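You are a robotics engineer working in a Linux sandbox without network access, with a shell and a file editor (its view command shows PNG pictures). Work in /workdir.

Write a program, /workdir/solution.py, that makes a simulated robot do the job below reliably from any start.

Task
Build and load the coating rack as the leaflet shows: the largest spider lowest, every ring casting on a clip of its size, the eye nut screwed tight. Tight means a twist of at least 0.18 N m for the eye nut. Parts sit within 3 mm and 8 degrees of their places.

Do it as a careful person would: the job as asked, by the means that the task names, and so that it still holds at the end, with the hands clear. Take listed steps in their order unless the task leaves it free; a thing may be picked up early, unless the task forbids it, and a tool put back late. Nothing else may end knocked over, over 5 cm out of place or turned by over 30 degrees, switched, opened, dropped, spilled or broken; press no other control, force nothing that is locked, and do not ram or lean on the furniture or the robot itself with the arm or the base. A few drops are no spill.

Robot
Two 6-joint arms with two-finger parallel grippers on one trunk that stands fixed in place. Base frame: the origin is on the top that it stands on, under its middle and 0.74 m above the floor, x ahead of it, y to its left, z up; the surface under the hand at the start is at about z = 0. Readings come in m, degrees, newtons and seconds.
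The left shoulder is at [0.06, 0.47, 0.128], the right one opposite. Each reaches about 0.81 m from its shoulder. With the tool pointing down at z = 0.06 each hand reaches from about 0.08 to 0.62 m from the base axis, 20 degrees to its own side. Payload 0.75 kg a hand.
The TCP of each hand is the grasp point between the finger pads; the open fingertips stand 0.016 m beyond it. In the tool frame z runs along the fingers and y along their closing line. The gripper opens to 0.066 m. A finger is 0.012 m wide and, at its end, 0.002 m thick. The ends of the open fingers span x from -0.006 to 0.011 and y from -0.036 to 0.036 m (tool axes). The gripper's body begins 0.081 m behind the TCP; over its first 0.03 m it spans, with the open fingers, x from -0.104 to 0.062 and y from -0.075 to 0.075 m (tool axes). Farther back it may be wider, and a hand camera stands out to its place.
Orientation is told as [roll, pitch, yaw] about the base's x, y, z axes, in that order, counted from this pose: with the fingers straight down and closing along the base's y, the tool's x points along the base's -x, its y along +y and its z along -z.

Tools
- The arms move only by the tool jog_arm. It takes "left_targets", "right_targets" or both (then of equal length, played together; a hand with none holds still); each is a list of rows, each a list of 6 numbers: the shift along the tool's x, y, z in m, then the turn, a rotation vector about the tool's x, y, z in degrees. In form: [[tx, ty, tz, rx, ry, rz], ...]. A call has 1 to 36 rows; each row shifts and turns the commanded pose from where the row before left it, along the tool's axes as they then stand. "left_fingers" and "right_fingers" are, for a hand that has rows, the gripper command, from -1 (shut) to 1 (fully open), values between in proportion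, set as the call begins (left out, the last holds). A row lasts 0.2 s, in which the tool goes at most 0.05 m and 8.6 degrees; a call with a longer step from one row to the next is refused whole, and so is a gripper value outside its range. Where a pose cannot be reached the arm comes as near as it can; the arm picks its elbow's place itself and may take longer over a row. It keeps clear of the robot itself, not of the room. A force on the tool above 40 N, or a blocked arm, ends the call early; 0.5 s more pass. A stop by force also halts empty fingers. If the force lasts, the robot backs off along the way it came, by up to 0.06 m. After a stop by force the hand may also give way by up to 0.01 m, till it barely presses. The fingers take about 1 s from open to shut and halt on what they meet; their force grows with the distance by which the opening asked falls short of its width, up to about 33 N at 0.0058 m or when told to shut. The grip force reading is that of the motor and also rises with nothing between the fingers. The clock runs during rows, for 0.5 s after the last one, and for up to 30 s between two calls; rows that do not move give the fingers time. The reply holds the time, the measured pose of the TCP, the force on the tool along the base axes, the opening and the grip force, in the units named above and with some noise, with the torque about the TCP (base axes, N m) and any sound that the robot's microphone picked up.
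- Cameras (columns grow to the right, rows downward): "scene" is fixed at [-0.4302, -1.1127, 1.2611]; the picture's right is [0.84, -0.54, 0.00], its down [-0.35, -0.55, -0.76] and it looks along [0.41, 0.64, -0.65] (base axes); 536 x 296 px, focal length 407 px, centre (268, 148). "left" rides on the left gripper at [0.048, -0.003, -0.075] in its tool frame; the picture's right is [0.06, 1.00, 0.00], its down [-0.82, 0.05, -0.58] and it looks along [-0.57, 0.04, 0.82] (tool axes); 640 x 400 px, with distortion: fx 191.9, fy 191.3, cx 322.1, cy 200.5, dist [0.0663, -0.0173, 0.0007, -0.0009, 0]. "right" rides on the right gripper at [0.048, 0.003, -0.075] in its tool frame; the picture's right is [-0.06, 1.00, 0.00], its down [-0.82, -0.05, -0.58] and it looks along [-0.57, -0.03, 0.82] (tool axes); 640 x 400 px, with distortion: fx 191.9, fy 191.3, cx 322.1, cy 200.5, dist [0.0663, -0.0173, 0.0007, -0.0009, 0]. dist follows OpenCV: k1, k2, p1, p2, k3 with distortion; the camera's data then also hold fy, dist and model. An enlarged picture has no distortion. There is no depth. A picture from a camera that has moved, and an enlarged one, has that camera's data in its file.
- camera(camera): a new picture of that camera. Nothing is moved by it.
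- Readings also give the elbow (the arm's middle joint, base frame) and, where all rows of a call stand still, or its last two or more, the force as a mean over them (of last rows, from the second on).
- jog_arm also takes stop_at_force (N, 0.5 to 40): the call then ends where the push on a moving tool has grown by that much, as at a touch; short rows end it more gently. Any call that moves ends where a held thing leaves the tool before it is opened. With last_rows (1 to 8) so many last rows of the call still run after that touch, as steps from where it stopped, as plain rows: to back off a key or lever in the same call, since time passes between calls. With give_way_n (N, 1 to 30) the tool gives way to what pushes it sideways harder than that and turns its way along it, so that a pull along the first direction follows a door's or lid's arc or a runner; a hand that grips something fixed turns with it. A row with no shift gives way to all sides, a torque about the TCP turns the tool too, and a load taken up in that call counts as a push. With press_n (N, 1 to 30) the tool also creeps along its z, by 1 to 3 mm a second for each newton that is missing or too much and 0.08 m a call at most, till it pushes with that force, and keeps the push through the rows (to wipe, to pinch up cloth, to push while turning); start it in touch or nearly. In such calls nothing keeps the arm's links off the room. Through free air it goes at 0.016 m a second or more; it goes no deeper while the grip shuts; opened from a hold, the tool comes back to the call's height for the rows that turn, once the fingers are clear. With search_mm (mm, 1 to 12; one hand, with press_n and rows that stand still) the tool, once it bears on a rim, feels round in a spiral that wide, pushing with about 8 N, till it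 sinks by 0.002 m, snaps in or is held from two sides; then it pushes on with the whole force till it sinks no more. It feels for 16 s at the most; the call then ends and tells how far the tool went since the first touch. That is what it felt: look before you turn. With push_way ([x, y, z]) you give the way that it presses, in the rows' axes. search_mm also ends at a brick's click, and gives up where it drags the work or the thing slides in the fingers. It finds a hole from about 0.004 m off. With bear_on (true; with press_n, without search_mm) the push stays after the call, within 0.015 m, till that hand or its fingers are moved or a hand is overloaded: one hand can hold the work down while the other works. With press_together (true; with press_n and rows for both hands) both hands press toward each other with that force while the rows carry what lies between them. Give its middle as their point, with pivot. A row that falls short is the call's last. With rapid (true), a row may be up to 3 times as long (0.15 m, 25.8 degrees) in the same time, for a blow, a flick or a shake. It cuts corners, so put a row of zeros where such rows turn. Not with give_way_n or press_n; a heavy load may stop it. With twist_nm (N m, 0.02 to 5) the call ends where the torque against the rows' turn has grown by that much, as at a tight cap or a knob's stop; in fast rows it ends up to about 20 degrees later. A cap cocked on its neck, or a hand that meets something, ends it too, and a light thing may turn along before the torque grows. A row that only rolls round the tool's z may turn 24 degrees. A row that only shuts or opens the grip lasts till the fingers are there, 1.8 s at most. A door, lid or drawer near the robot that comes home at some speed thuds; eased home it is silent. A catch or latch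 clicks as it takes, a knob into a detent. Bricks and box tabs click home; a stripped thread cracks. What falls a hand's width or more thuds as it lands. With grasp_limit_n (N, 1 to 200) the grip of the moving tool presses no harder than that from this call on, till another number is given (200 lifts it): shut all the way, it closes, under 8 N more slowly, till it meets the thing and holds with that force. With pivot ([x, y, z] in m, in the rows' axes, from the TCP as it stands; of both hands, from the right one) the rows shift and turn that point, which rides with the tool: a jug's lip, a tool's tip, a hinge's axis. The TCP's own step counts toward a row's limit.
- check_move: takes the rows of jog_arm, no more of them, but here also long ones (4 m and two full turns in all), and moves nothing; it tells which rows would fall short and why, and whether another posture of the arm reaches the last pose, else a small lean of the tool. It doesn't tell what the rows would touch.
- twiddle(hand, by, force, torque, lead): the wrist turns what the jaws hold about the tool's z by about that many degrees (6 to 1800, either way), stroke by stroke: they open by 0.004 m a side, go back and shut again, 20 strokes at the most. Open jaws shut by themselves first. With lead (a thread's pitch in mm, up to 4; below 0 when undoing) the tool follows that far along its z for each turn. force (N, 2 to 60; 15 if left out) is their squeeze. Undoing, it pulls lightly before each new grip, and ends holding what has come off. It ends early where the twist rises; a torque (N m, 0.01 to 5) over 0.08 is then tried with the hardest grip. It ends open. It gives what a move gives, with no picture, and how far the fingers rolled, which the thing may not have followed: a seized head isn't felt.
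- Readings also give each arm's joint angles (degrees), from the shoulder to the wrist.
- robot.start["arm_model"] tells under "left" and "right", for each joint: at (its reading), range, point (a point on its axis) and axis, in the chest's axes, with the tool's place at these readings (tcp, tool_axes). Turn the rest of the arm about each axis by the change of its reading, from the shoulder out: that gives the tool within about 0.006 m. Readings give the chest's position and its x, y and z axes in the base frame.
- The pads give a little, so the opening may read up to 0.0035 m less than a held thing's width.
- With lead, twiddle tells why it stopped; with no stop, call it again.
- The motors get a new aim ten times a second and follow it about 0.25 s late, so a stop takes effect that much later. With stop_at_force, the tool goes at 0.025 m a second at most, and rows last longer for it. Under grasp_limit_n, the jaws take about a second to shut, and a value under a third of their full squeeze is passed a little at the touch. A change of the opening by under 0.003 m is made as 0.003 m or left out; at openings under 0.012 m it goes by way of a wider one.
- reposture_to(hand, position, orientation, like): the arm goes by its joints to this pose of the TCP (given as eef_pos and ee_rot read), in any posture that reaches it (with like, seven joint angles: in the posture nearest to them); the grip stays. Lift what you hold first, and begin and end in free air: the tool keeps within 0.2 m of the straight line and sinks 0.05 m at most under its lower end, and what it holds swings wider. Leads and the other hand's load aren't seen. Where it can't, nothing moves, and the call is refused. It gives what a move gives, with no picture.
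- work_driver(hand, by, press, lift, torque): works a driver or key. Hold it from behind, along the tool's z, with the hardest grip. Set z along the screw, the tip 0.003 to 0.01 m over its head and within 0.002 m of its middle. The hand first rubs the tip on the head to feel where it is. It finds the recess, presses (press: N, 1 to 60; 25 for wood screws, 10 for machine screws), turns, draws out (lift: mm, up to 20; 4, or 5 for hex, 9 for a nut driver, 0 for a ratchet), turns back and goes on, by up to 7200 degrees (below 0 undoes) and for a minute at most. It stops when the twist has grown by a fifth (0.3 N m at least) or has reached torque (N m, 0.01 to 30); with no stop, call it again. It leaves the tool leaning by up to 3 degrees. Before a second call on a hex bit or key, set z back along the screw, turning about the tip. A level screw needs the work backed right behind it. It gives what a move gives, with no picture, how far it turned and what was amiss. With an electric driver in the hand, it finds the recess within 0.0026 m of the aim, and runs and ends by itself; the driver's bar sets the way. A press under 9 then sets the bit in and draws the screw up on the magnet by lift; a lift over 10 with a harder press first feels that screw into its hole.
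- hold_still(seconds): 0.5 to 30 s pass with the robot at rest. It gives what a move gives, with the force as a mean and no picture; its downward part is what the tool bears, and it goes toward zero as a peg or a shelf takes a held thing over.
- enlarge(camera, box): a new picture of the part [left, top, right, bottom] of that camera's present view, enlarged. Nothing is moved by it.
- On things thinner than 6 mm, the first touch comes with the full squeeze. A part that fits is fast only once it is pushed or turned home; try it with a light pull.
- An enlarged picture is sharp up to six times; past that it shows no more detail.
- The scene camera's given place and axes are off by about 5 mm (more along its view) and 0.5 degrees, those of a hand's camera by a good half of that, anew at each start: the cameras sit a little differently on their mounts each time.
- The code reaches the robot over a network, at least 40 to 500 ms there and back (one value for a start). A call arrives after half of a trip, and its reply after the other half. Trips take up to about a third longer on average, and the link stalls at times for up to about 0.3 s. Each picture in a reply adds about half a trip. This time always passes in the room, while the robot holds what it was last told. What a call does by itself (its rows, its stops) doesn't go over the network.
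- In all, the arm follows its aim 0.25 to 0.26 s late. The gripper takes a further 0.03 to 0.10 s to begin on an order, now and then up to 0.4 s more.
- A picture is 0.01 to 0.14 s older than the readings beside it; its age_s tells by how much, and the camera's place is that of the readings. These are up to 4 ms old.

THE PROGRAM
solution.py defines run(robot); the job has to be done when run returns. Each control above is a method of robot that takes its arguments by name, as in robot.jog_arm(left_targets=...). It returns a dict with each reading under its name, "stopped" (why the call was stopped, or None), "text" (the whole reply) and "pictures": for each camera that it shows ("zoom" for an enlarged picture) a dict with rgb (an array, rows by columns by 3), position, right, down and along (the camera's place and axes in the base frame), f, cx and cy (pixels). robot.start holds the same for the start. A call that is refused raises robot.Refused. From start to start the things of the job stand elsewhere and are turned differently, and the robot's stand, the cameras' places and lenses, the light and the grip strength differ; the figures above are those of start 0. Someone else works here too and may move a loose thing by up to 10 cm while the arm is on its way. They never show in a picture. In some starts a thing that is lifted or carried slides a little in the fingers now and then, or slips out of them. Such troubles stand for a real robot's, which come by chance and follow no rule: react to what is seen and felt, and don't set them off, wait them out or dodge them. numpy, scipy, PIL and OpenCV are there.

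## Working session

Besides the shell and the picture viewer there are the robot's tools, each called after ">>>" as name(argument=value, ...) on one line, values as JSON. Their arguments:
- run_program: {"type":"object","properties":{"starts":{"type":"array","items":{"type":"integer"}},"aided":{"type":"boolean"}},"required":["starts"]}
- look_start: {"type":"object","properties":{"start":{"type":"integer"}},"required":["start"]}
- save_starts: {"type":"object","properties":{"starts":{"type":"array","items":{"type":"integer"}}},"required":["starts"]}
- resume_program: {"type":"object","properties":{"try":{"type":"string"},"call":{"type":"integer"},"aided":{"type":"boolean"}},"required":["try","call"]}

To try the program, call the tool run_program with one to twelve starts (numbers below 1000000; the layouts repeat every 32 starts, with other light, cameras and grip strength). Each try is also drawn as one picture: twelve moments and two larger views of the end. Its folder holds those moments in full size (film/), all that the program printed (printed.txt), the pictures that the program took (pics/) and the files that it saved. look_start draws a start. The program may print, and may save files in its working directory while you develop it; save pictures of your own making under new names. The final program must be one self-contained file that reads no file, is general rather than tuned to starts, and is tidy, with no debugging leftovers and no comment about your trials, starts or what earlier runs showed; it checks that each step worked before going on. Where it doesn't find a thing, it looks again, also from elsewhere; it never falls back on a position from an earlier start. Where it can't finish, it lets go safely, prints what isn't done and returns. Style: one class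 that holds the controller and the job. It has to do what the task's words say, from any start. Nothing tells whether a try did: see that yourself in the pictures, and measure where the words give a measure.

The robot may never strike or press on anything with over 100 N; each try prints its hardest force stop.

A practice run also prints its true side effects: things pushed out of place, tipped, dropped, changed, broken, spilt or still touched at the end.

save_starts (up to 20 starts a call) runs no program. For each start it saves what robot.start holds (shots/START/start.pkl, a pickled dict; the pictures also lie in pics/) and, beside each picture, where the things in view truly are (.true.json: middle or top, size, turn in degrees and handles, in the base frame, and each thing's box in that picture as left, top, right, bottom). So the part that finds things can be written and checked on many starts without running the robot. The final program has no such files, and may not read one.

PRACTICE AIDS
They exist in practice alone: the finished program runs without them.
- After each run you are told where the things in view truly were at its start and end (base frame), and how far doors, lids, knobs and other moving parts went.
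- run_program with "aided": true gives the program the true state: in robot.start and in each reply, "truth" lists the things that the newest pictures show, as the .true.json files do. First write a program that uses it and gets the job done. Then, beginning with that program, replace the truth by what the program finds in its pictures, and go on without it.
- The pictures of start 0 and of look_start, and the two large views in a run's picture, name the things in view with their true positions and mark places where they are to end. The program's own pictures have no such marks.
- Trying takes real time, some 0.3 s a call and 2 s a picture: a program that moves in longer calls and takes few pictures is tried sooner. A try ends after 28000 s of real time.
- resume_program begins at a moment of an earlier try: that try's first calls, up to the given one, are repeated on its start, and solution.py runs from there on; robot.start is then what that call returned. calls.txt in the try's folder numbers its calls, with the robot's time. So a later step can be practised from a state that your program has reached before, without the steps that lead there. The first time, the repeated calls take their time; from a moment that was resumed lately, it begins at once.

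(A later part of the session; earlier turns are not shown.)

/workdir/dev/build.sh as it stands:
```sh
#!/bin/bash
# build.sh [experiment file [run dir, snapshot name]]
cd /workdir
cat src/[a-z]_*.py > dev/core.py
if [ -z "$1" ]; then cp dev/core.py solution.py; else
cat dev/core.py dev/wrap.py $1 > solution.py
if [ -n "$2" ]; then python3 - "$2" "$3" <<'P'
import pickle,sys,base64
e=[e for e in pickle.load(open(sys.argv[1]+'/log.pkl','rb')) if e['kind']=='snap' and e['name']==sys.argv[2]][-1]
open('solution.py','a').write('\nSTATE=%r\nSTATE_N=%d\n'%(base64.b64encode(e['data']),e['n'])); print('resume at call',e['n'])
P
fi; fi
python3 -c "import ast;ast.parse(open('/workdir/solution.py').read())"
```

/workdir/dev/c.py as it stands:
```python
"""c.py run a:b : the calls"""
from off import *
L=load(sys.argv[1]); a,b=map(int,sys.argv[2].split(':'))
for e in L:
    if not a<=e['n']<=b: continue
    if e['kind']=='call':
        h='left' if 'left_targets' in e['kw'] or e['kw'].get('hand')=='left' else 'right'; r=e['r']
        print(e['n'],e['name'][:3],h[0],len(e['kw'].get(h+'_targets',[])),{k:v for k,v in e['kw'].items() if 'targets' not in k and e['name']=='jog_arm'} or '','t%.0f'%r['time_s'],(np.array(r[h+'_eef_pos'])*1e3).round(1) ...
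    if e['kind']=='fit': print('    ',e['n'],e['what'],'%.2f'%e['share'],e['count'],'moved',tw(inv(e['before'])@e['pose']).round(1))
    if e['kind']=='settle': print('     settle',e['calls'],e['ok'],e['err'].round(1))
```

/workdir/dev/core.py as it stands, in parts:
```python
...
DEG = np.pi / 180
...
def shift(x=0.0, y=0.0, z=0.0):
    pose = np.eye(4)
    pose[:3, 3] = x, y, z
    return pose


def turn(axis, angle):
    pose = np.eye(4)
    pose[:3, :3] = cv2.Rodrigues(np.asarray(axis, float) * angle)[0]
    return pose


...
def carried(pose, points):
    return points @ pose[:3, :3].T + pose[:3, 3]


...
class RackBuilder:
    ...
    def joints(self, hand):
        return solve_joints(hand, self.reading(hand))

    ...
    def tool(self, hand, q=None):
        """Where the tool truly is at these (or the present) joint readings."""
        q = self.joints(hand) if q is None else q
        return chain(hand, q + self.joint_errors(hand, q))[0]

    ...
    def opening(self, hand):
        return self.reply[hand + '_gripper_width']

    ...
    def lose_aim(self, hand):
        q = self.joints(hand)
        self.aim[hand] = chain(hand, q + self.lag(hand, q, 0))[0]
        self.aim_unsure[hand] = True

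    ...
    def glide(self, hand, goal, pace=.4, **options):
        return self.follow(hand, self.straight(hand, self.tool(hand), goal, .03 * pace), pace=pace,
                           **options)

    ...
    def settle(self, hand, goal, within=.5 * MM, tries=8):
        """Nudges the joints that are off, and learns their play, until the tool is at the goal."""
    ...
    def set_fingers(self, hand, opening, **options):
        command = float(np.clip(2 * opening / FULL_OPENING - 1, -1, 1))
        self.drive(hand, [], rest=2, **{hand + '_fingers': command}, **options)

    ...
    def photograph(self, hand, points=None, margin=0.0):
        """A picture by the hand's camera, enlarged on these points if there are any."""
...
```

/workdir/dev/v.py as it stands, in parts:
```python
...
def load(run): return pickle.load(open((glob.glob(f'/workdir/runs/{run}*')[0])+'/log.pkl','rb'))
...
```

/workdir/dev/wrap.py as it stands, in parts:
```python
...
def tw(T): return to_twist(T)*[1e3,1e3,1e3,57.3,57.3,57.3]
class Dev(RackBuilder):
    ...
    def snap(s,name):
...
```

>>> resume_program(try="023_start11", call=838, aided=true)

```text
start 11: the program ran to its end; ended at 1584 s after 18 calls; force stops 0; side effects: none; picture: runs/024_start11/film.png
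truly, at the start (base frame, m): spacer middle [0.427, -0.327, 0.008], turned -91.0 degrees; large spider middle [0.285, -0.225, 0.01], turned -45.0 degrees; large ring casting middle [0.255, 0.439, 0.023], turned -10.0 degrees; large ring casting middle [0.243, 0.374, 0.023], turned -10.0 degrees; large ring casting middle [0.232, 0.309, 0.023], turned -10.0 degrees; large ring casting middle [0.221, 0.244, 0.023], turned -10.0 degrees; spacer middle [0.395, -0.383, 0.008], turned -90.0 degrees; medium spider middle [0.27, -0.395, 0.01], turned -45.0 degrees; medium ring casting middle [0.332, 0.426, 0.023], turned -10.0 degrees; medium ring casting middle [0.32, 0.361, 0.023], turned -10.0 degrees; medium ring casting middle [0.309, 0.296, 0.023], turned -10.0 degrees; medium ring casting middle [0.298, 0.231, 0.023], turned -10.0 degrees; spacer middle [0.422, -0.55, 0.008], turned 75.0 degrees; small spider middle [0.445, -0.205, 0.01], turned -45.0 degrees; small ring casting middle [0.399, 0.414, 0.023], turned -10.0 degrees; small ring casting middle [0.387, 0.349, 0.023], turned -10.0 degrees
truly, at the end (base frame, m): spacer middle [0.31, 0.011, 0.062], turned 63.0 degrees; large spider middle [0.31, 0.011, 0.044], turned -90.0 degrees; large ring casting middle [0.308, 0.086, 0.039], turned 89.0 degrees; large ring casting middle [0.385, 0.012, 0.039], turned 0.0 degrees; large ring casting middle [0.311, -0.065, 0.039], turned -89.0 degrees; large ring casting middle [0.235, 0.01, 0.039], turned 179.0 degrees; spacer middle [0.31, 0.011, 0.098], turned 61.0 degrees; medium spider middle [0.309, 0.01, 0.08], turned -135.0 degrees; medium ring casting middle [0.352, 0.056, 0.075], turned 45.0 degrees; medium ring casting middle [0.265, 0.053, 0.075],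 turned 133.0 degrees; medium ring casting middle [0.354, -0.033, 0.075], turned -45.0 degrees; medium ring casting middle [0.241, -0.061, 0.003], turned -89.0 degrees; spacer middle [0.31, 0.01, 0.026], turned 127.0 degrees; small spider middle [0.31, 0.011, 0.116], turned -90.0 degrees; small ring casting middle [0.31, 0.07, 0.117], turned 91.0 degrees; small ring casting middle [0.26, 0.01, 0.111], turned 180.0 degrees
   start [ 2.5  1.8 -3.3 -0.  -0.1  0.2] q6 67.4 [-0.7, 2.0, 8.5] [0.16, 0.05, 0.0] 0.0211
    truth [('large sp', [0.309, 0.013, 0.044], -90.0, 0)]
   open [ 0.4  0.  -7.7  0.1  0.1 -0.1] q6 67.3 [0.2, 0.5, 0.7] [0.03, 0.02, -0.01] 0.05
    truth [('large sp', [0.309, 0.013, 0.044], -90.0, 0)]
   shut [ 0.6  1.3 -8.   0.4  0.1 -0. ] q6 67.4 [-0.4, 3.3, 2.4] [0.02, -0.04, -0.01] 0.0205
   turned [ -3.4   0.9  -9.1   0.7  -1.2 180. ] q6 -112.1 [-3.4, 5.5, 4.1] [0.02, 0.04, 0.01] 0.0205
   open [ -1.8  -1.   -9.9   0.4  -0.4 179.9] q6 -112.3 [-0.9, 2.2, -0.8] [-0.04, 0.02, 0.01] 0.0497
    truth [('large sp', [0.309, 0.011, 0.044], -91.0, 0)]
   shut [ -1.4   0.6 -11.    0.4   0.2  -0. ] q6 67.6 [0.8, -0.8, 3.3] [-0.03, 0.02, -0.01] 0.0205
   turned [  -0.9    0.4  -11.5   -0.4    1.  -179.8] q6 -112.1 [-1.6, 3.9, -0.7] [-0.27, -0.12, 0.05] 0.0205
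   open [ -0.9   0.3 -11.5   0.4  -1.  179.8] q6 -112.5 [0.5, 0.5, -0.6] [-0.06, -0.01, -0.02] 0.0505
    truth [('large sp', [0.31, 0.011, 0.044], -90.0, 0)]
   shut [ -1.7   0.2 -12.5   0.5   0.2  -0.2] q6 67.5 [-0.1, 0.0, 2.9] [0.03, 0.03, 0.0] 0.0205
   turned [  -0.7    0.3  -12.9   -0.6    1.  -179.6] q6 -112.0 [-0.8, 2.1, 0.3] [0.0, -0.05, 0.07] 0.0205
   open [ -0.8   0.5 -12.8   0.7  -1.1 179.9] q6 -112.5 [-1.0, 2.7, -0.2] [-0.03, 0.0, 0.03] 0.0505
    truth [('large sp', [0.31, 0.011, 0.044], -90.0, 0)]
cpu 0 calls 856
```

```bash
cd /workdir && python3 dev/v.py 024 838:900 3 .7; cat runs/024_start11/printed.txt | tail -5; ls runs/024_start11; python3 - <<'E'
import pickle
L=pickle.load(open('/workdir/runs/024_start11/log.pkl','rb'))
print([e for e in L if e['kind']=='call'][2]['r']['text'])
print([ (t['name']) for t in [e for e in L if e['kind']=='pic'][-1]['truth']])
E
```

```text
   shut [ -1.7   0.2 -12.5   0.5   0.2  -0.2] q6 67.5 [-0.1, 0.0, 2.9] [0.03, 0.03, 0.0] 0.0205
   turned [  -0.7    0.3  -12.9   -0.6    1.  -179.6] q6 -112.0 [-0.8, 2.1, 0.3] [0.0, -0.05, 0.07] 0.0205
   open [ -0.8   0.5 -12.8   0.7  -1.1 179.9] q6 -112.5 [-1.0, 2.7, -0.2] [-0.03, 0.0, 0.03] 0.0505
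    truth [('large sp', [0.31, 0.011, 0.044], -90.0, 0)]
cpu 0 calls 856
calls.txt
film
film.png
log.pkl
pics
printed.txt
solution.py
time_s: 1560.4
left_eef_pos: [0.3065, 0.008, 0.1611]
left_ee_rot: [-0.5, 1.0, -174.4]
left_wrist_force: [-3.4, 5.5, 4.1]
left_mean force: [-3.84, 6.85, 4.31]
left_torque: [0.02, 0.04, 0.01]
left_gripper_width: 0.0205
left_finger_force: 28.4
left_joint angles: [62.4, 36.2, 0.0, 48.9, -1.2, 95.1, -112.2]
left_elbow: [0.164, 0.27, 0.3351]
right_eef_pos: [0.2481, -0.4751, 0.2696]
right_ee_rot: [-2.0, 0.4, -0.8]
right_wrist_force: [-0.4, 0.7, 0.4]
right_mean force: [-0.14, -0.01, 0.11]
right_torque: [0.01, 0.0, 0.01]
right_gripper_width: 0.05
right_finger_force: 0.1
right_joint angles: [0.6, -31.4, 0.0, 111.0, -2.0, 100.9, 1.0]
right_elbow: [-0.0459, -0.471, 0.415]
left joints allow a turn about the tool's z of: [60.0, -280.0]
chest position: [-0.0001, -0.0, 0.1279]
chest axes: [[1.0, 0.0, 0.0001], [0.0, 1.0, 0.0], [-0.0001, 0.0, 1.0]]
['spacer', 'large spider', 'large ring casting', 'large ring casting', 'large ring casting', 'large ring casting', 'spacer', 'medium spider', 'medium ring casting', 'medium ring casting', 'medium ring casting', 'medium ring casting', 'spacer', 'small spider', 'small ring casting', 'small ring casting']
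```

View /workdir/view/a.png

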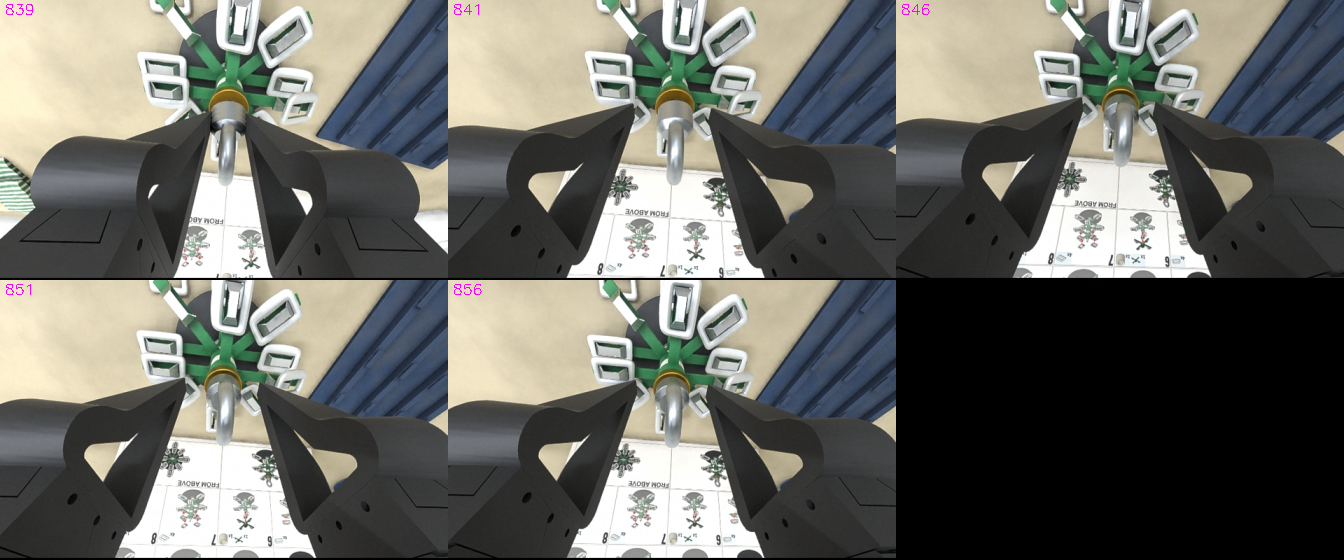

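```bash
cd /workdir && cat > dev/x9.py <<'E'
def tr(b): print('    truth',len(b.robot.truth),[(t['name'][:8],t.get('centre'),t['yaw'],t['tilt']) for t in b.robot.truth if 'nut' in t['name'] or 'small spi' in t['name'] or 'coll' in t['name']])
def experiment(b):
    h='left'; t=b.held[h]; top=shift(-.0005,-.001)@b.top
    def rep(n): print('  ',n,tw(inv(top)@b.tool(h)@t.grip),'q6 %.1f'%(b.joints(h)[5]/DEG),b.reply[h+'_wrist_force'],b.reply[h+'_torque'],b.opening(h))
    def pic(): b.photograph(h,np.array([carried(b.stand.pose,z*Z) for z in (.14,.16)]),.002); tr(b)
    def roll(deg,**k):
        n=int(abs(deg)/7.5)+1
        b.reply=b.robot.jog_arm(**{h+'_targets':[[0,0,0,0,0,deg/n]]*n+[[0]*6]*2},**k)
        if b.reply['stopped']: b.lose_aim(h); return False
        b.aim[h]=b.aim[h]@turn(Z,deg*DEG); return True
    pic()
    for k in range(9):
        goal=shift(z=-.008)@top@inv(t.grip)
        b.glide(h,goal,1); b.settle(h,goal); rep('at')
        b.set_fingers(h,0)
        ok=roll(180,twist_nm=.25); rep('turned')
        b.set_fingers(h,.05); pic()
        if not ok: break
    b.snap('seated')
E
dev/build.sh dev/x9.py runs/024_start11 three
```

```text
resume at call 856
```

>>> resume_program(try="024_start11", call=856, aided=true)

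```text
start 11: the program ran to its end; ended at 1705 s after 58 calls; force stops 0; side effects: none; picture: runs/025_start11/film.png
truly, at the start (base frame, m): spacer middle [0.427, -0.327, 0.008], turned -91.0 degrees; large spider middle [0.285, -0.225, 0.01], turned -45.0 degrees; large ring casting middle [0.255, 0.439, 0.023], turned -10.0 degrees; large ring casting middle [0.243, 0.374, 0.023], turned -10.0 degrees; large ring casting middle [0.232, 0.309, 0.023], turned -10.0 degrees; large ring casting middle [0.221, 0.244, 0.023], turned -10.0 degrees; spacer middle [0.395, -0.383, 0.008], turned -90.0 degrees; medium spider middle [0.27, -0.395, 0.01], turned -45.0 degrees; medium ring casting middle [0.332, 0.426, 0.023], turned -10.0 degrees; medium ring casting middle [0.32, 0.361, 0.023], turned -10.0 degrees; medium ring casting middle [0.309, 0.296, 0.023], turned -10.0 degrees; medium ring casting middle [0.298, 0.231, 0.023], turned -10.0 degrees; spacer middle [0.422, -0.55, 0.008], turned 75.0 degrees; small spider middle [0.445, -0.205, 0.01], turned -45.0 degrees; small ring casting middle [0.399, 0.414, 0.023], turned -10.0 degrees; small ring casting middle [0.387, 0.349, 0.023], turned -10.0 degrees
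truly, at the end (base frame, m): spacer middle [0.31, 0.01, 0.062], turned 58.0 degrees; large spider middle [0.31, 0.01, 0.044], turned -94.0 degrees; large ring casting middle [0.314, 0.085, 0.039], turned 85.0 degrees; large ring casting middle [0.386, 0.006, 0.039], turned -4.0 degrees; large ring casting middle [0.306, -0.066, 0.039], turned -93.0 degrees; large ring casting middle [0.235, 0.014, 0.039], turned 175.0 degrees; spacer middle [0.31, 0.01, 0.098], turned 57.0 degrees; medium spider middle [0.31, 0.01, 0.08], turned -139.0 degrees; medium ring casting middle [0.356, 0.052, 0.075], turned 41.0 degrees; medium ring casting middle [0.268, 0.056, 0.075], turned 129.0 degrees; medium ring casting middle [0.351, -0.037, 0.075], turned -49.0 degrees; medium ring casting middle [0.241, -0.061, 0.003], turned -89.0 degrees; spacer middle [0.31, 0.01, 0.026], turned 123.0 degrees; small spider middle [0.31, 0.01, 0.116], turned -95.0 degrees; small ring casting middle [0.315, 0.07, 0.117], turned 87.0 degrees; small ring casting middle [0.261, 0.013, 0.111], turned 175.0 degrees
    truth 16 [('small sp', [0.31, 0.011, 0.116], -90.0, 0)]
   at [ 0.1 -0.2 -8.2 -0.   0.  -0. ] q6 67.6 [-1.4, 2.9, -1.2] [0.02, -0.01, 0.0] 0.0505
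   turned [  -0.3    0.5   -8.7   -0.5    0.7 -179.9] q6 -112.2 [-3.6, 5.7, 1.5] [0.03, -0.01, 0.03] 0.0211
    truth 16 [('small sp', [0.311, 0.01, 0.116], -91.0, 0)]
   at [-2.1  1.5 -8.4  0.3  0.4 -0. ] q6 67.7 [1.6, -3.6, -0.2] [0.0, 0.0, 0.01] 0.05
   turned [   0.8    2.4   -8.5   -0.4    0.4 -179.2] q6 -111.7 [3.5, -4.1, -0.3] [0.08, 0.03, 0.07] 0.0211
    truth 16 [('small sp', [0.309, 0.012, 0.116], -92.0, 0)]
   at [ 0.1 -0.3 -7.9 -0.1 -0.2 -0.1] q6 67.5 [-0.4, 2.3, -0.8] [-0.06, 0.02, 0.0] 0.05
   turned [  -2.2   -0.1  -11.    -0.5    0.9 -179.8] q6 -111.9 [-2.3, 2.7, 6.5] [0.11, 0.11, 0.01] 0.0211
    truth 16 [('small sp', [0.311, 0.009, 0.116], -93.0, 0)]
   at [-0.6 -0.  -7.5 -0.   0.   0.1] q6 67.7 [-1.1, 0.3, 0.4] [0.01, 0.03, 0.01] 0.05
   turned [   1.5   -0.    -9.4   -0.4    0.6 -179.2] q6 -111.7 [1.4, -1.5, 5.2] [0.16, -0.01, 0.07] 0.0211
    truth 16 [('small sp', [0.311, 0.01, 0.116], -94.0, 0)]
   at [ 0.1 -0.2 -6.6 -0.1  0.   0.1] q6 67.7 [3.7, -5.2, -0.2] [0.03, 0.02, -0.02] 0.05
  # 912 jog_arm STOPPED stopped in row 6 (left hand): the torque grew by the amount asked; the commanded pose is now the measured one []
   turned [ -0.2   0.5  -6.5  -0.4  -0.1 -36.9] q6 30.7 [1.4, -0.8, 1.8] [0.09, 0.01, -0.07] 0.0211
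    truth 16 [('small sp', [0.31, 0.01, 0.116], -95.0, 0)]
cpu 0 calls 914
```

```bash
cd /workdir && python3 dev/v.py 025 857:920 3 .7; python3 dev/c.py 025 905:914;  python3 - <<'E'
import pickle
L=pickle.load(open('/workdir/runs/025_start11/log.pkl','rb'))
print([e for e in L if e['kind']=='call'][-2]['r']['text'][:400])
print([ (t['name']) for t in [e for e in L if e['kind']=='pic'][-1]['truth']])
E
```

```text
905 jog l 4  t1691 [310.7   5.5 160.8] [-0.3, -1.4, 5.7] F [-0.9, 2.0, 0.7] T [0.05, 0.01, -0.01] w 0.05 0.1 
906 jog l 4  t1693 [309.6   7.7 161.1] [0.3, -1.1, 5.6] F [1.4, -1.8, -0.1] T [-0.05, -0.08, -0.01] w 0.05 0.1 
907 jog l 4  t1694 [310.2   7.2 163.3] [-0.1, -1.5, 5.6] F [1.5, -2.8, -0.3] T [0.04, 0.01, -0.02] w 0.05 0.1 
908 jog l 4  t1696 [309.7   5.6 159.6] [-0.1, -1.3, 5.6] F [-0.1, 1.3, 0.2] T [-0.05, -0.02, 0.02] w 0.05 0.1 
909 jog l 4  t1697 [311.3   7.7 163.2] [-0.1, -1.3, 5.8] F [0.3, -1.9, -1.6] T [-0.08, -0.04, -0.03] w 0.05 0.1 
910 jog l 4  t1698 [310.3   6.4 163.7] [-0.4, -1.4, 5.7] F [3.7, -5.2, -0.2] T [0.03, 0.02, -0.02] w 0.05 0.0 
     settle 8 True [-0.1 -0.1 -1.4  0.1  0.  -0.1]
911 jog l 2 {'left_fingers': -1.0} t1700 [310.2   6.5 163.8] [-0.4, -1.4, 5.7] F [3.0, -5.7, -0.1] T [0.02, 0.06, -0.05] w 0.0211 28.6 
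912 jog l 27 {'twist_nm': 0.25} t1703 [309.9   6.9 163.8] [0.3, -1.5, -31.3] F [1.4, -0.8, 1.8] T [0.09, 0.01, -0.07] w 0.0211 27.2 stopped in row 6 (left hand): the torque grew by the amount asked; the
913 jog l 2 {'left_fingers': 0.5151515151515151} t1704 [309.4   7.5 164.3] [0.4, -1.4, -31.2] F [-2.1, 3.0, -0.4] T [-0.02, -0.04, -0.02] w 0.05 0.0 
time_s: 1702.9
left_eef_pos: [0.3099, 0.0069, 0.1638]
left_ee_rot: [0.3, -1.5, -31.3]
left_wrist_force: [1.4, -0.8, 1.8]
left_torque: [0.09, 0.01, -0.07]
left_gripper_width: 0.0211
left_finger_force: 27.2
left_joint angles: [62.1, 35.7, 0.0, 49.2, -1.0, 93.9, 30.7]
left_elbow: [0.1649, 0.2729, 0.337]
right_eef_pos: [0.2481, -0.4751, 0.2696]
right_ee_rot: [-2.0, 0.4, -0.9]
right_wrist_force: [0.7, 
['spacer', 'large spider', 'large ring casting', 'large ring casting', 'large ring casting', 'large ring casting', 'spacer', 'medium spider', 'medium ring casting', 'medium ring casting', 'medium ring casting', 'medium ring casting', 'spacer', 'small spider', 'small ring casting', 'small ring casting']
```

View /workdir/view/a.png

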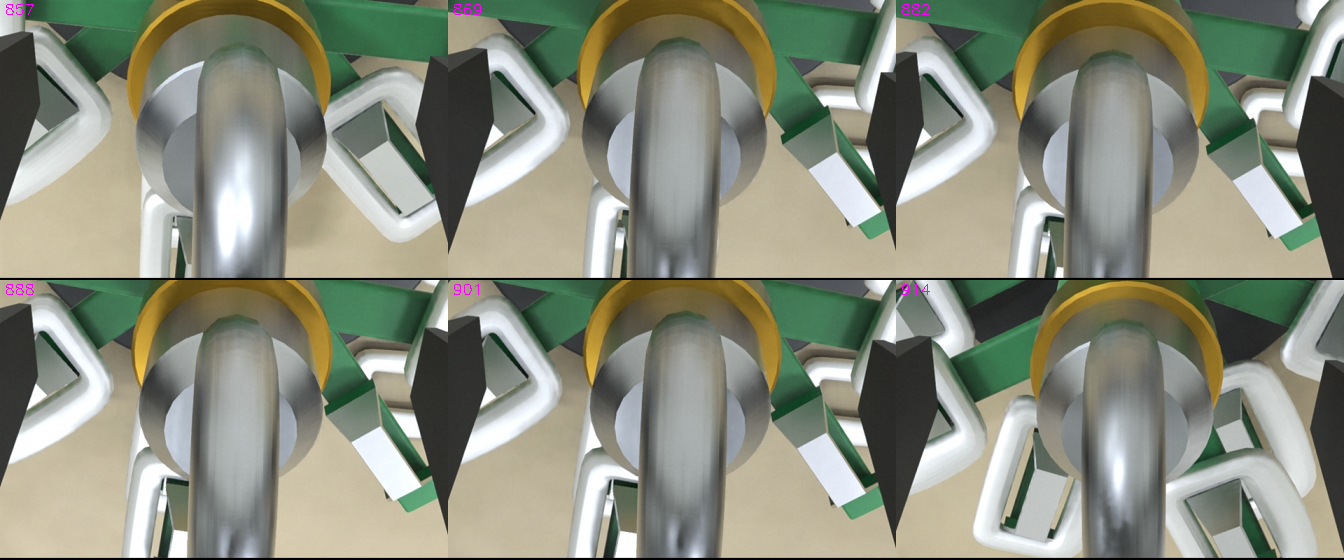

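View /workdir/runs/025_start11/film.png

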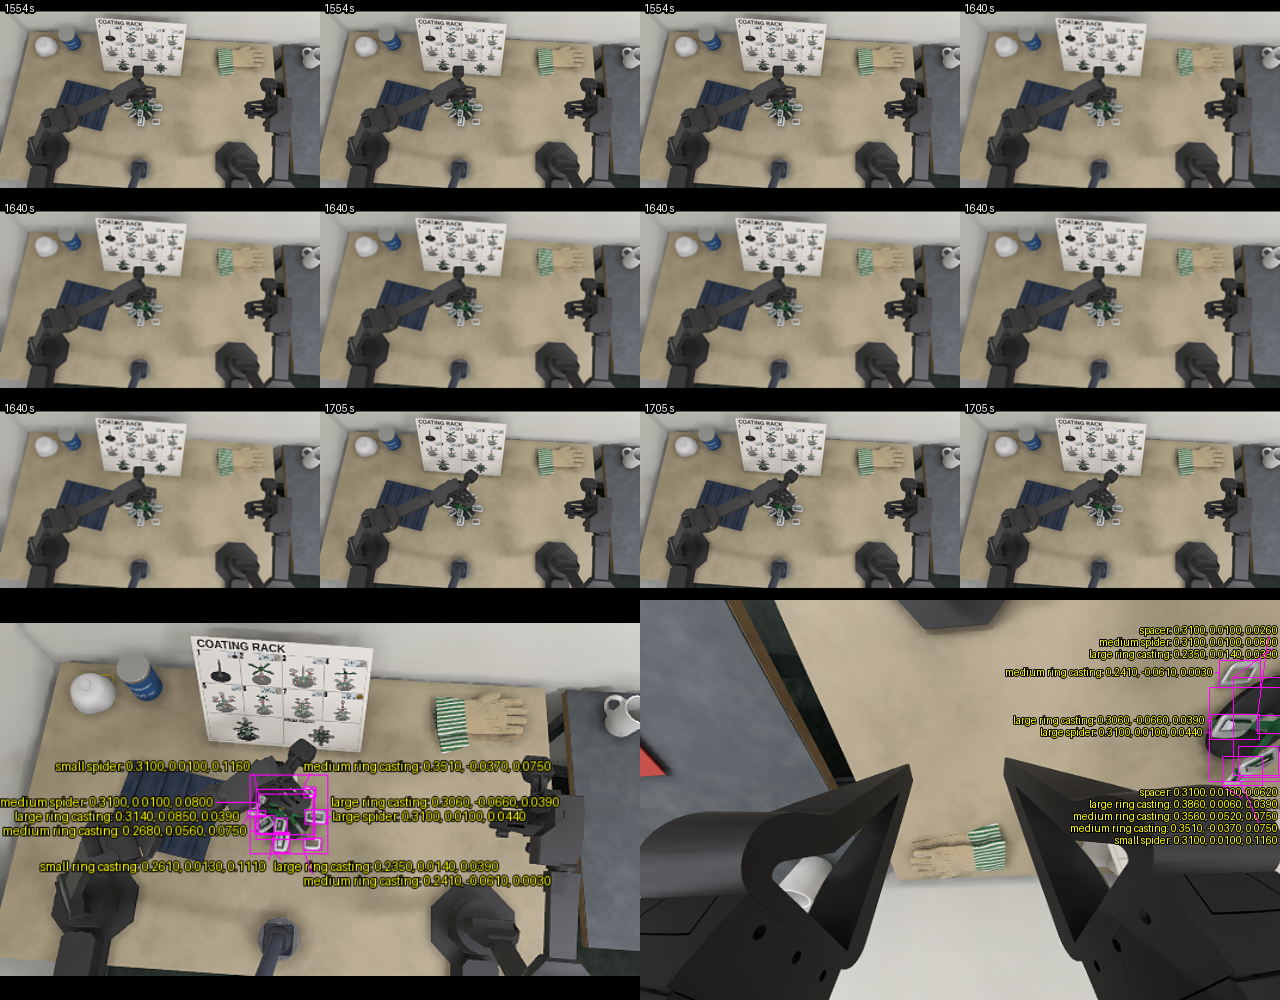

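```bash
cd /workdir && cat > dev/x10.py <<'E'
def tr(b): print('    truth',len(b.robot.truth),[(t['name'][:8],t.get('centre'),t['yaw'],t['tilt']) for t in b.robot.truth if 'nut' in t['name'] or 'small spi' in t['name'] or 'coll' in t['name']])
def experiment(b):
    h='left'; t=b.held[h]; top=shift(-.0005,-.001)@b.top
    def rep(n): print('  ',n,tw(inv(top)@b.tool(h)@t.grip),'q6 %.1f'%(b.joints(h)[5]/DEG),b.reply[h+'_wrist_force'],b.reply[h+'_torque'],b.opening(h))
    def pic(): b.photograph(h,np.array([carried(b.stand.pose,z*Z) for z in (.14,.16)]),.012); tr(b)
    def roll(deg,**k):
        n=int(abs(deg)/7.5)+1
        b.reply=b.robot.jog_arm(**{h+'_targets':[[0,0,0,0,0,deg/n]]*n+[[0]*6]*3},**k)
        if b.reply['stopped']: b.lose_aim(h); return False
        b.aim[h]=b.aim[h]@turn(Z,deg*DEG); return True
    def series(steps):
        out=[]
        for d in steps: roll(d); out.append('%.1f:%.2f/%.1f'%(b.joints(h)[5]/DEG,b.reply[h+'_torque'][2],b.opening(h)*1e3))
        print(' '.join(out))
    b.set_fingers(h,0); rep('shut'); series([1]*6+[3]*6); b.set_fingers(h,.05); pic()
    b.snap('barrel')
E
dev/build.sh dev/x10.py runs/025_start11 seated
```

```text
resume at call 914
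```

>>> resume_program(try="025_start11", call=914, aided=true)

```text
start 11: the program ran to its end; ended at 1725 s after 15 calls; force stops 0; side effects: none; picture: runs/026_start11/film.png
truly, at the start (base frame, m): spacer middle [0.427, -0.327, 0.008], turned -91.0 degrees; large spider middle [0.285, -0.225, 0.01], turned -45.0 degrees; large ring casting middle [0.255, 0.439, 0.023], turned -10.0 degrees; large ring casting middle [0.243, 0.374, 0.023], turned -10.0 degrees; large ring casting middle [0.232, 0.309, 0.023], turned -10.0 degrees; large ring casting middle [0.221, 0.244, 0.023], turned -10.0 degrees; spacer middle [0.395, -0.383, 0.008], turned -90.0 degrees; medium spider middle [0.27, -0.395, 0.01], turned -45.0 degrees; medium ring casting middle [0.332, 0.426, 0.023], turned -10.0 degrees; medium ring casting middle [0.32, 0.361, 0.023], turned -10.0 degrees; medium ring casting middle [0.309, 0.296, 0.023], turned -10.0 degrees; medium ring casting middle [0.298, 0.231, 0.023], turned -10.0 degrees; spacer middle [0.422, -0.55, 0.008], turned 75.0 degrees; small spider middle [0.445, -0.205, 0.01], turned -45.0 degrees; small ring casting middle [0.399, 0.414, 0.023], turned -10.0 degrees; small ring casting middle [0.387, 0.349, 0.023], turned -10.0 degrees
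truly, at the end (base frame, m): spacer middle [0.311, 0.009, 0.062], turned 57.0 degrees; large spider middle [0.311, 0.009, 0.044], turned -96.0 degrees; large ring casting middle [0.317, 0.085, 0.039], turned 84.0 degrees; large ring casting middle [0.387, 0.003, 0.039], turned -5.0 degrees; large ring casting middle [0.305, -0.066, 0.039], turned -95.0 degrees; large ring casting middle [0.237, 0.016, 0.039], turned 173.0 degrees; spacer middle [0.311, 0.01, 0.098], turned 55.0 degrees; medium spider middle [0.311, 0.009, 0.08], turned -141.0 degrees; medium ring casting middle [0.358, 0.05, 0.075], turned 39.0 degrees; medium ring casting middle [0.271, 0.056, 0.075], turned 127.0 degrees; medium ring casting middle [0.351, -0.039, 0.075], turned -51.0 degrees; medium ring casting middle [0.241, -0.061, 0.003], turned -89.0 degrees; spacer middle [0.311, 0.009, 0.026], turned 122.0 degrees; small spider middle [0.311, 0.009, 0.116], turned -97.0 degrees; small ring casting middle [0.318, 0.077, 0.096], turned 174.0 degrees; small ring casting middle [0.262, 0.014, 0.111], turned 173.0 degrees
   shut [ -0.2   0.2  -6.2  -0.4  -0.1 -36.7] q6 30.9 [-0.1, 1.3, 0.2] [-0.15, -0.02, 0.0] 0.0208
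30.8:0.16/20.8 30.4:0.23/20.8 29.4:0.22/21.1 28.4:0.23/21.1 27.5:0.22/21.1 26.7:0.22/21.1 23.6:0.21/21.3 20.7:0.30/21.6 17.8:0.21/21.6 14.7:0.25/21.6 11.5:0.24/21.6 8.2:0.23/21.9
    truth 16 [('small sp', [0.311, 0.009, 0.116], -97.0, 0)]
cpu 0 calls 929
```

```bash
cd /workdir && sed -i "s/series(\[1\]\*6+\[3\]\*6); b.set_fingers(h,.05); pic()/pic(); series([3]*8); pic(); series([3]*8); pic(); series([3]*8); pic(); b.set_fingers(h,.05); pic()/" dev/x10.py && dev/build.sh dev/x10.py runs/026_start11 barrel
```

```text
resume at call 929
```

>>> resume_program(try="026_start11", call=929, aided=true)

```text
start 11: the program ran to its end; ended at 1764 s after 31 calls; force stops 0; side effects: none; picture: runs/027_start11/film.png
truly, at the start (base frame, m): spacer middle [0.427, -0.327, 0.008], turned -91.0 degrees; large spider middle [0.285, -0.225, 0.01], turned -45.0 degrees; large ring casting middle [0.255, 0.439, 0.023], turned -10.0 degrees; large ring casting middle [0.243, 0.374, 0.023], turned -10.0 degrees; large ring casting middle [0.232, 0.309, 0.023], turned -10.0 degrees; large ring casting middle [0.221, 0.244, 0.023], turned -10.0 degrees; spacer middle [0.395, -0.383, 0.008], turned -90.0 degrees; medium spider middle [0.27, -0.395, 0.01], turned -45.0 degrees; medium ring casting middle [0.332, 0.426, 0.023], turned -10.0 degrees; medium ring casting middle [0.32, 0.361, 0.023], turned -10.0 degrees; medium ring casting middle [0.309, 0.296, 0.023], turned -10.0 degrees; medium ring casting middle [0.298, 0.231, 0.023], turned -10.0 degrees; spacer middle [0.422, -0.55, 0.008], turned 75.0 degrees; small spider middle [0.445, -0.205, 0.01], turned -45.0 degrees; small ring casting middle [0.399, 0.414, 0.023], turned -10.0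 degrees; small ring casting middle [0.387, 0.349, 0.023], turned -10.0 degrees
truly, at the end (base frame, m): spacer middle [0.317, 0.009, 0.062], turned 29.0 degrees; large spider middle [0.317, 0.008, 0.044], turned -123.0 degrees; large ring casting middle [0.357, 0.073, 0.039], turned 57.0 degrees; large ring casting middle [0.382, -0.031, 0.039], turned -33.0 degrees; large ring casting middle [0.277, -0.056, 0.039], turned -122.0 degrees; large ring casting middle [0.254, 0.048, 0.039], turned 146.0 degrees; spacer middle [0.318, 0.009, 0.098], turned 27.0 degrees; medium spider middle [0.317, 0.008, 0.08], turned -169.0 degrees; medium ring casting middle [0.378, 0.023, 0.075], turned 12.0 degrees; medium ring casting middle [0.303, 0.069, 0.075], turned 99.0 degrees; medium ring casting middle [0.331, -0.052, 0.075], turned -78.0 degrees; medium ring casting middle [0.241, -0.061, 0.003], turned -89.0 degrees; spacer middle [0.318, 0.008, 0.026], turned 95.0 degrees; small spider middle [0.318, 0.008, 0.116], turned -125.0 degrees; small ring casting middle [0.355, 0.065, 0.096], turned 145.0 degrees; small ring casting middle [0.276, 0.036, 0.111], turned 145.0 degrees
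   shut [ -0.6   1.8  -6.1  -0.3   0.1 -60.3] q6 7.2 [-1.8, 4.0, 0.2] [0.01, -0.05, 0.08] 0.0219
    truth 16 [('small sp', [0.311, 0.009, 0.116], -97.0, 0)]
3.9:0.02/21.6 1.5:0.07/21.3 -0.9:0.14/21.3 -4.2:0.04/21.1 -6.7:0.20/20.8 -9.0:0.29/20.8 -11.7:0.32/20.8 -14.8:0.35/20.8
    truth 16 [('small sp', [0.314, 0.008, 0.116], -100.0, 0)]
-17.7:0.33/20.8 -20.5:0.38/21.1 -23.3:0.41/21.1 -26.2:0.44/21.1 -29.0:0.41/21.1 -32.7:0.34/21.1 -35.2:0.40/21.3 -38.7:0.40/21.3
    truth 16 [('small sp', [0.317, 0.008, 0.116], -113.0, 0)]
-41.6:0.36/21.3 -44.3:0.32/21.3 -48.0:0.32/21.3 -50.5:0.39/21.3 -53.7:0.39/21.6 -57.1:0.26/21.9 -59.9:0.34/22.1 -62.9:0.29/22.4
    truth 16 [('small sp', [0.318, 0.008, 0.116], -125.0, 0)]
    truth 16 [('small sp', [0.318, 0.008, 0.116], -125.0, 0)]
cpu 0 calls 960
```

```bash
cd /workdir && python3 dev/v.py 027 929:970 3 .7; cp view/a.png view/b.png;  python3 dev/v.py 026 929:970 1 .7
```

```text
(no output)
```

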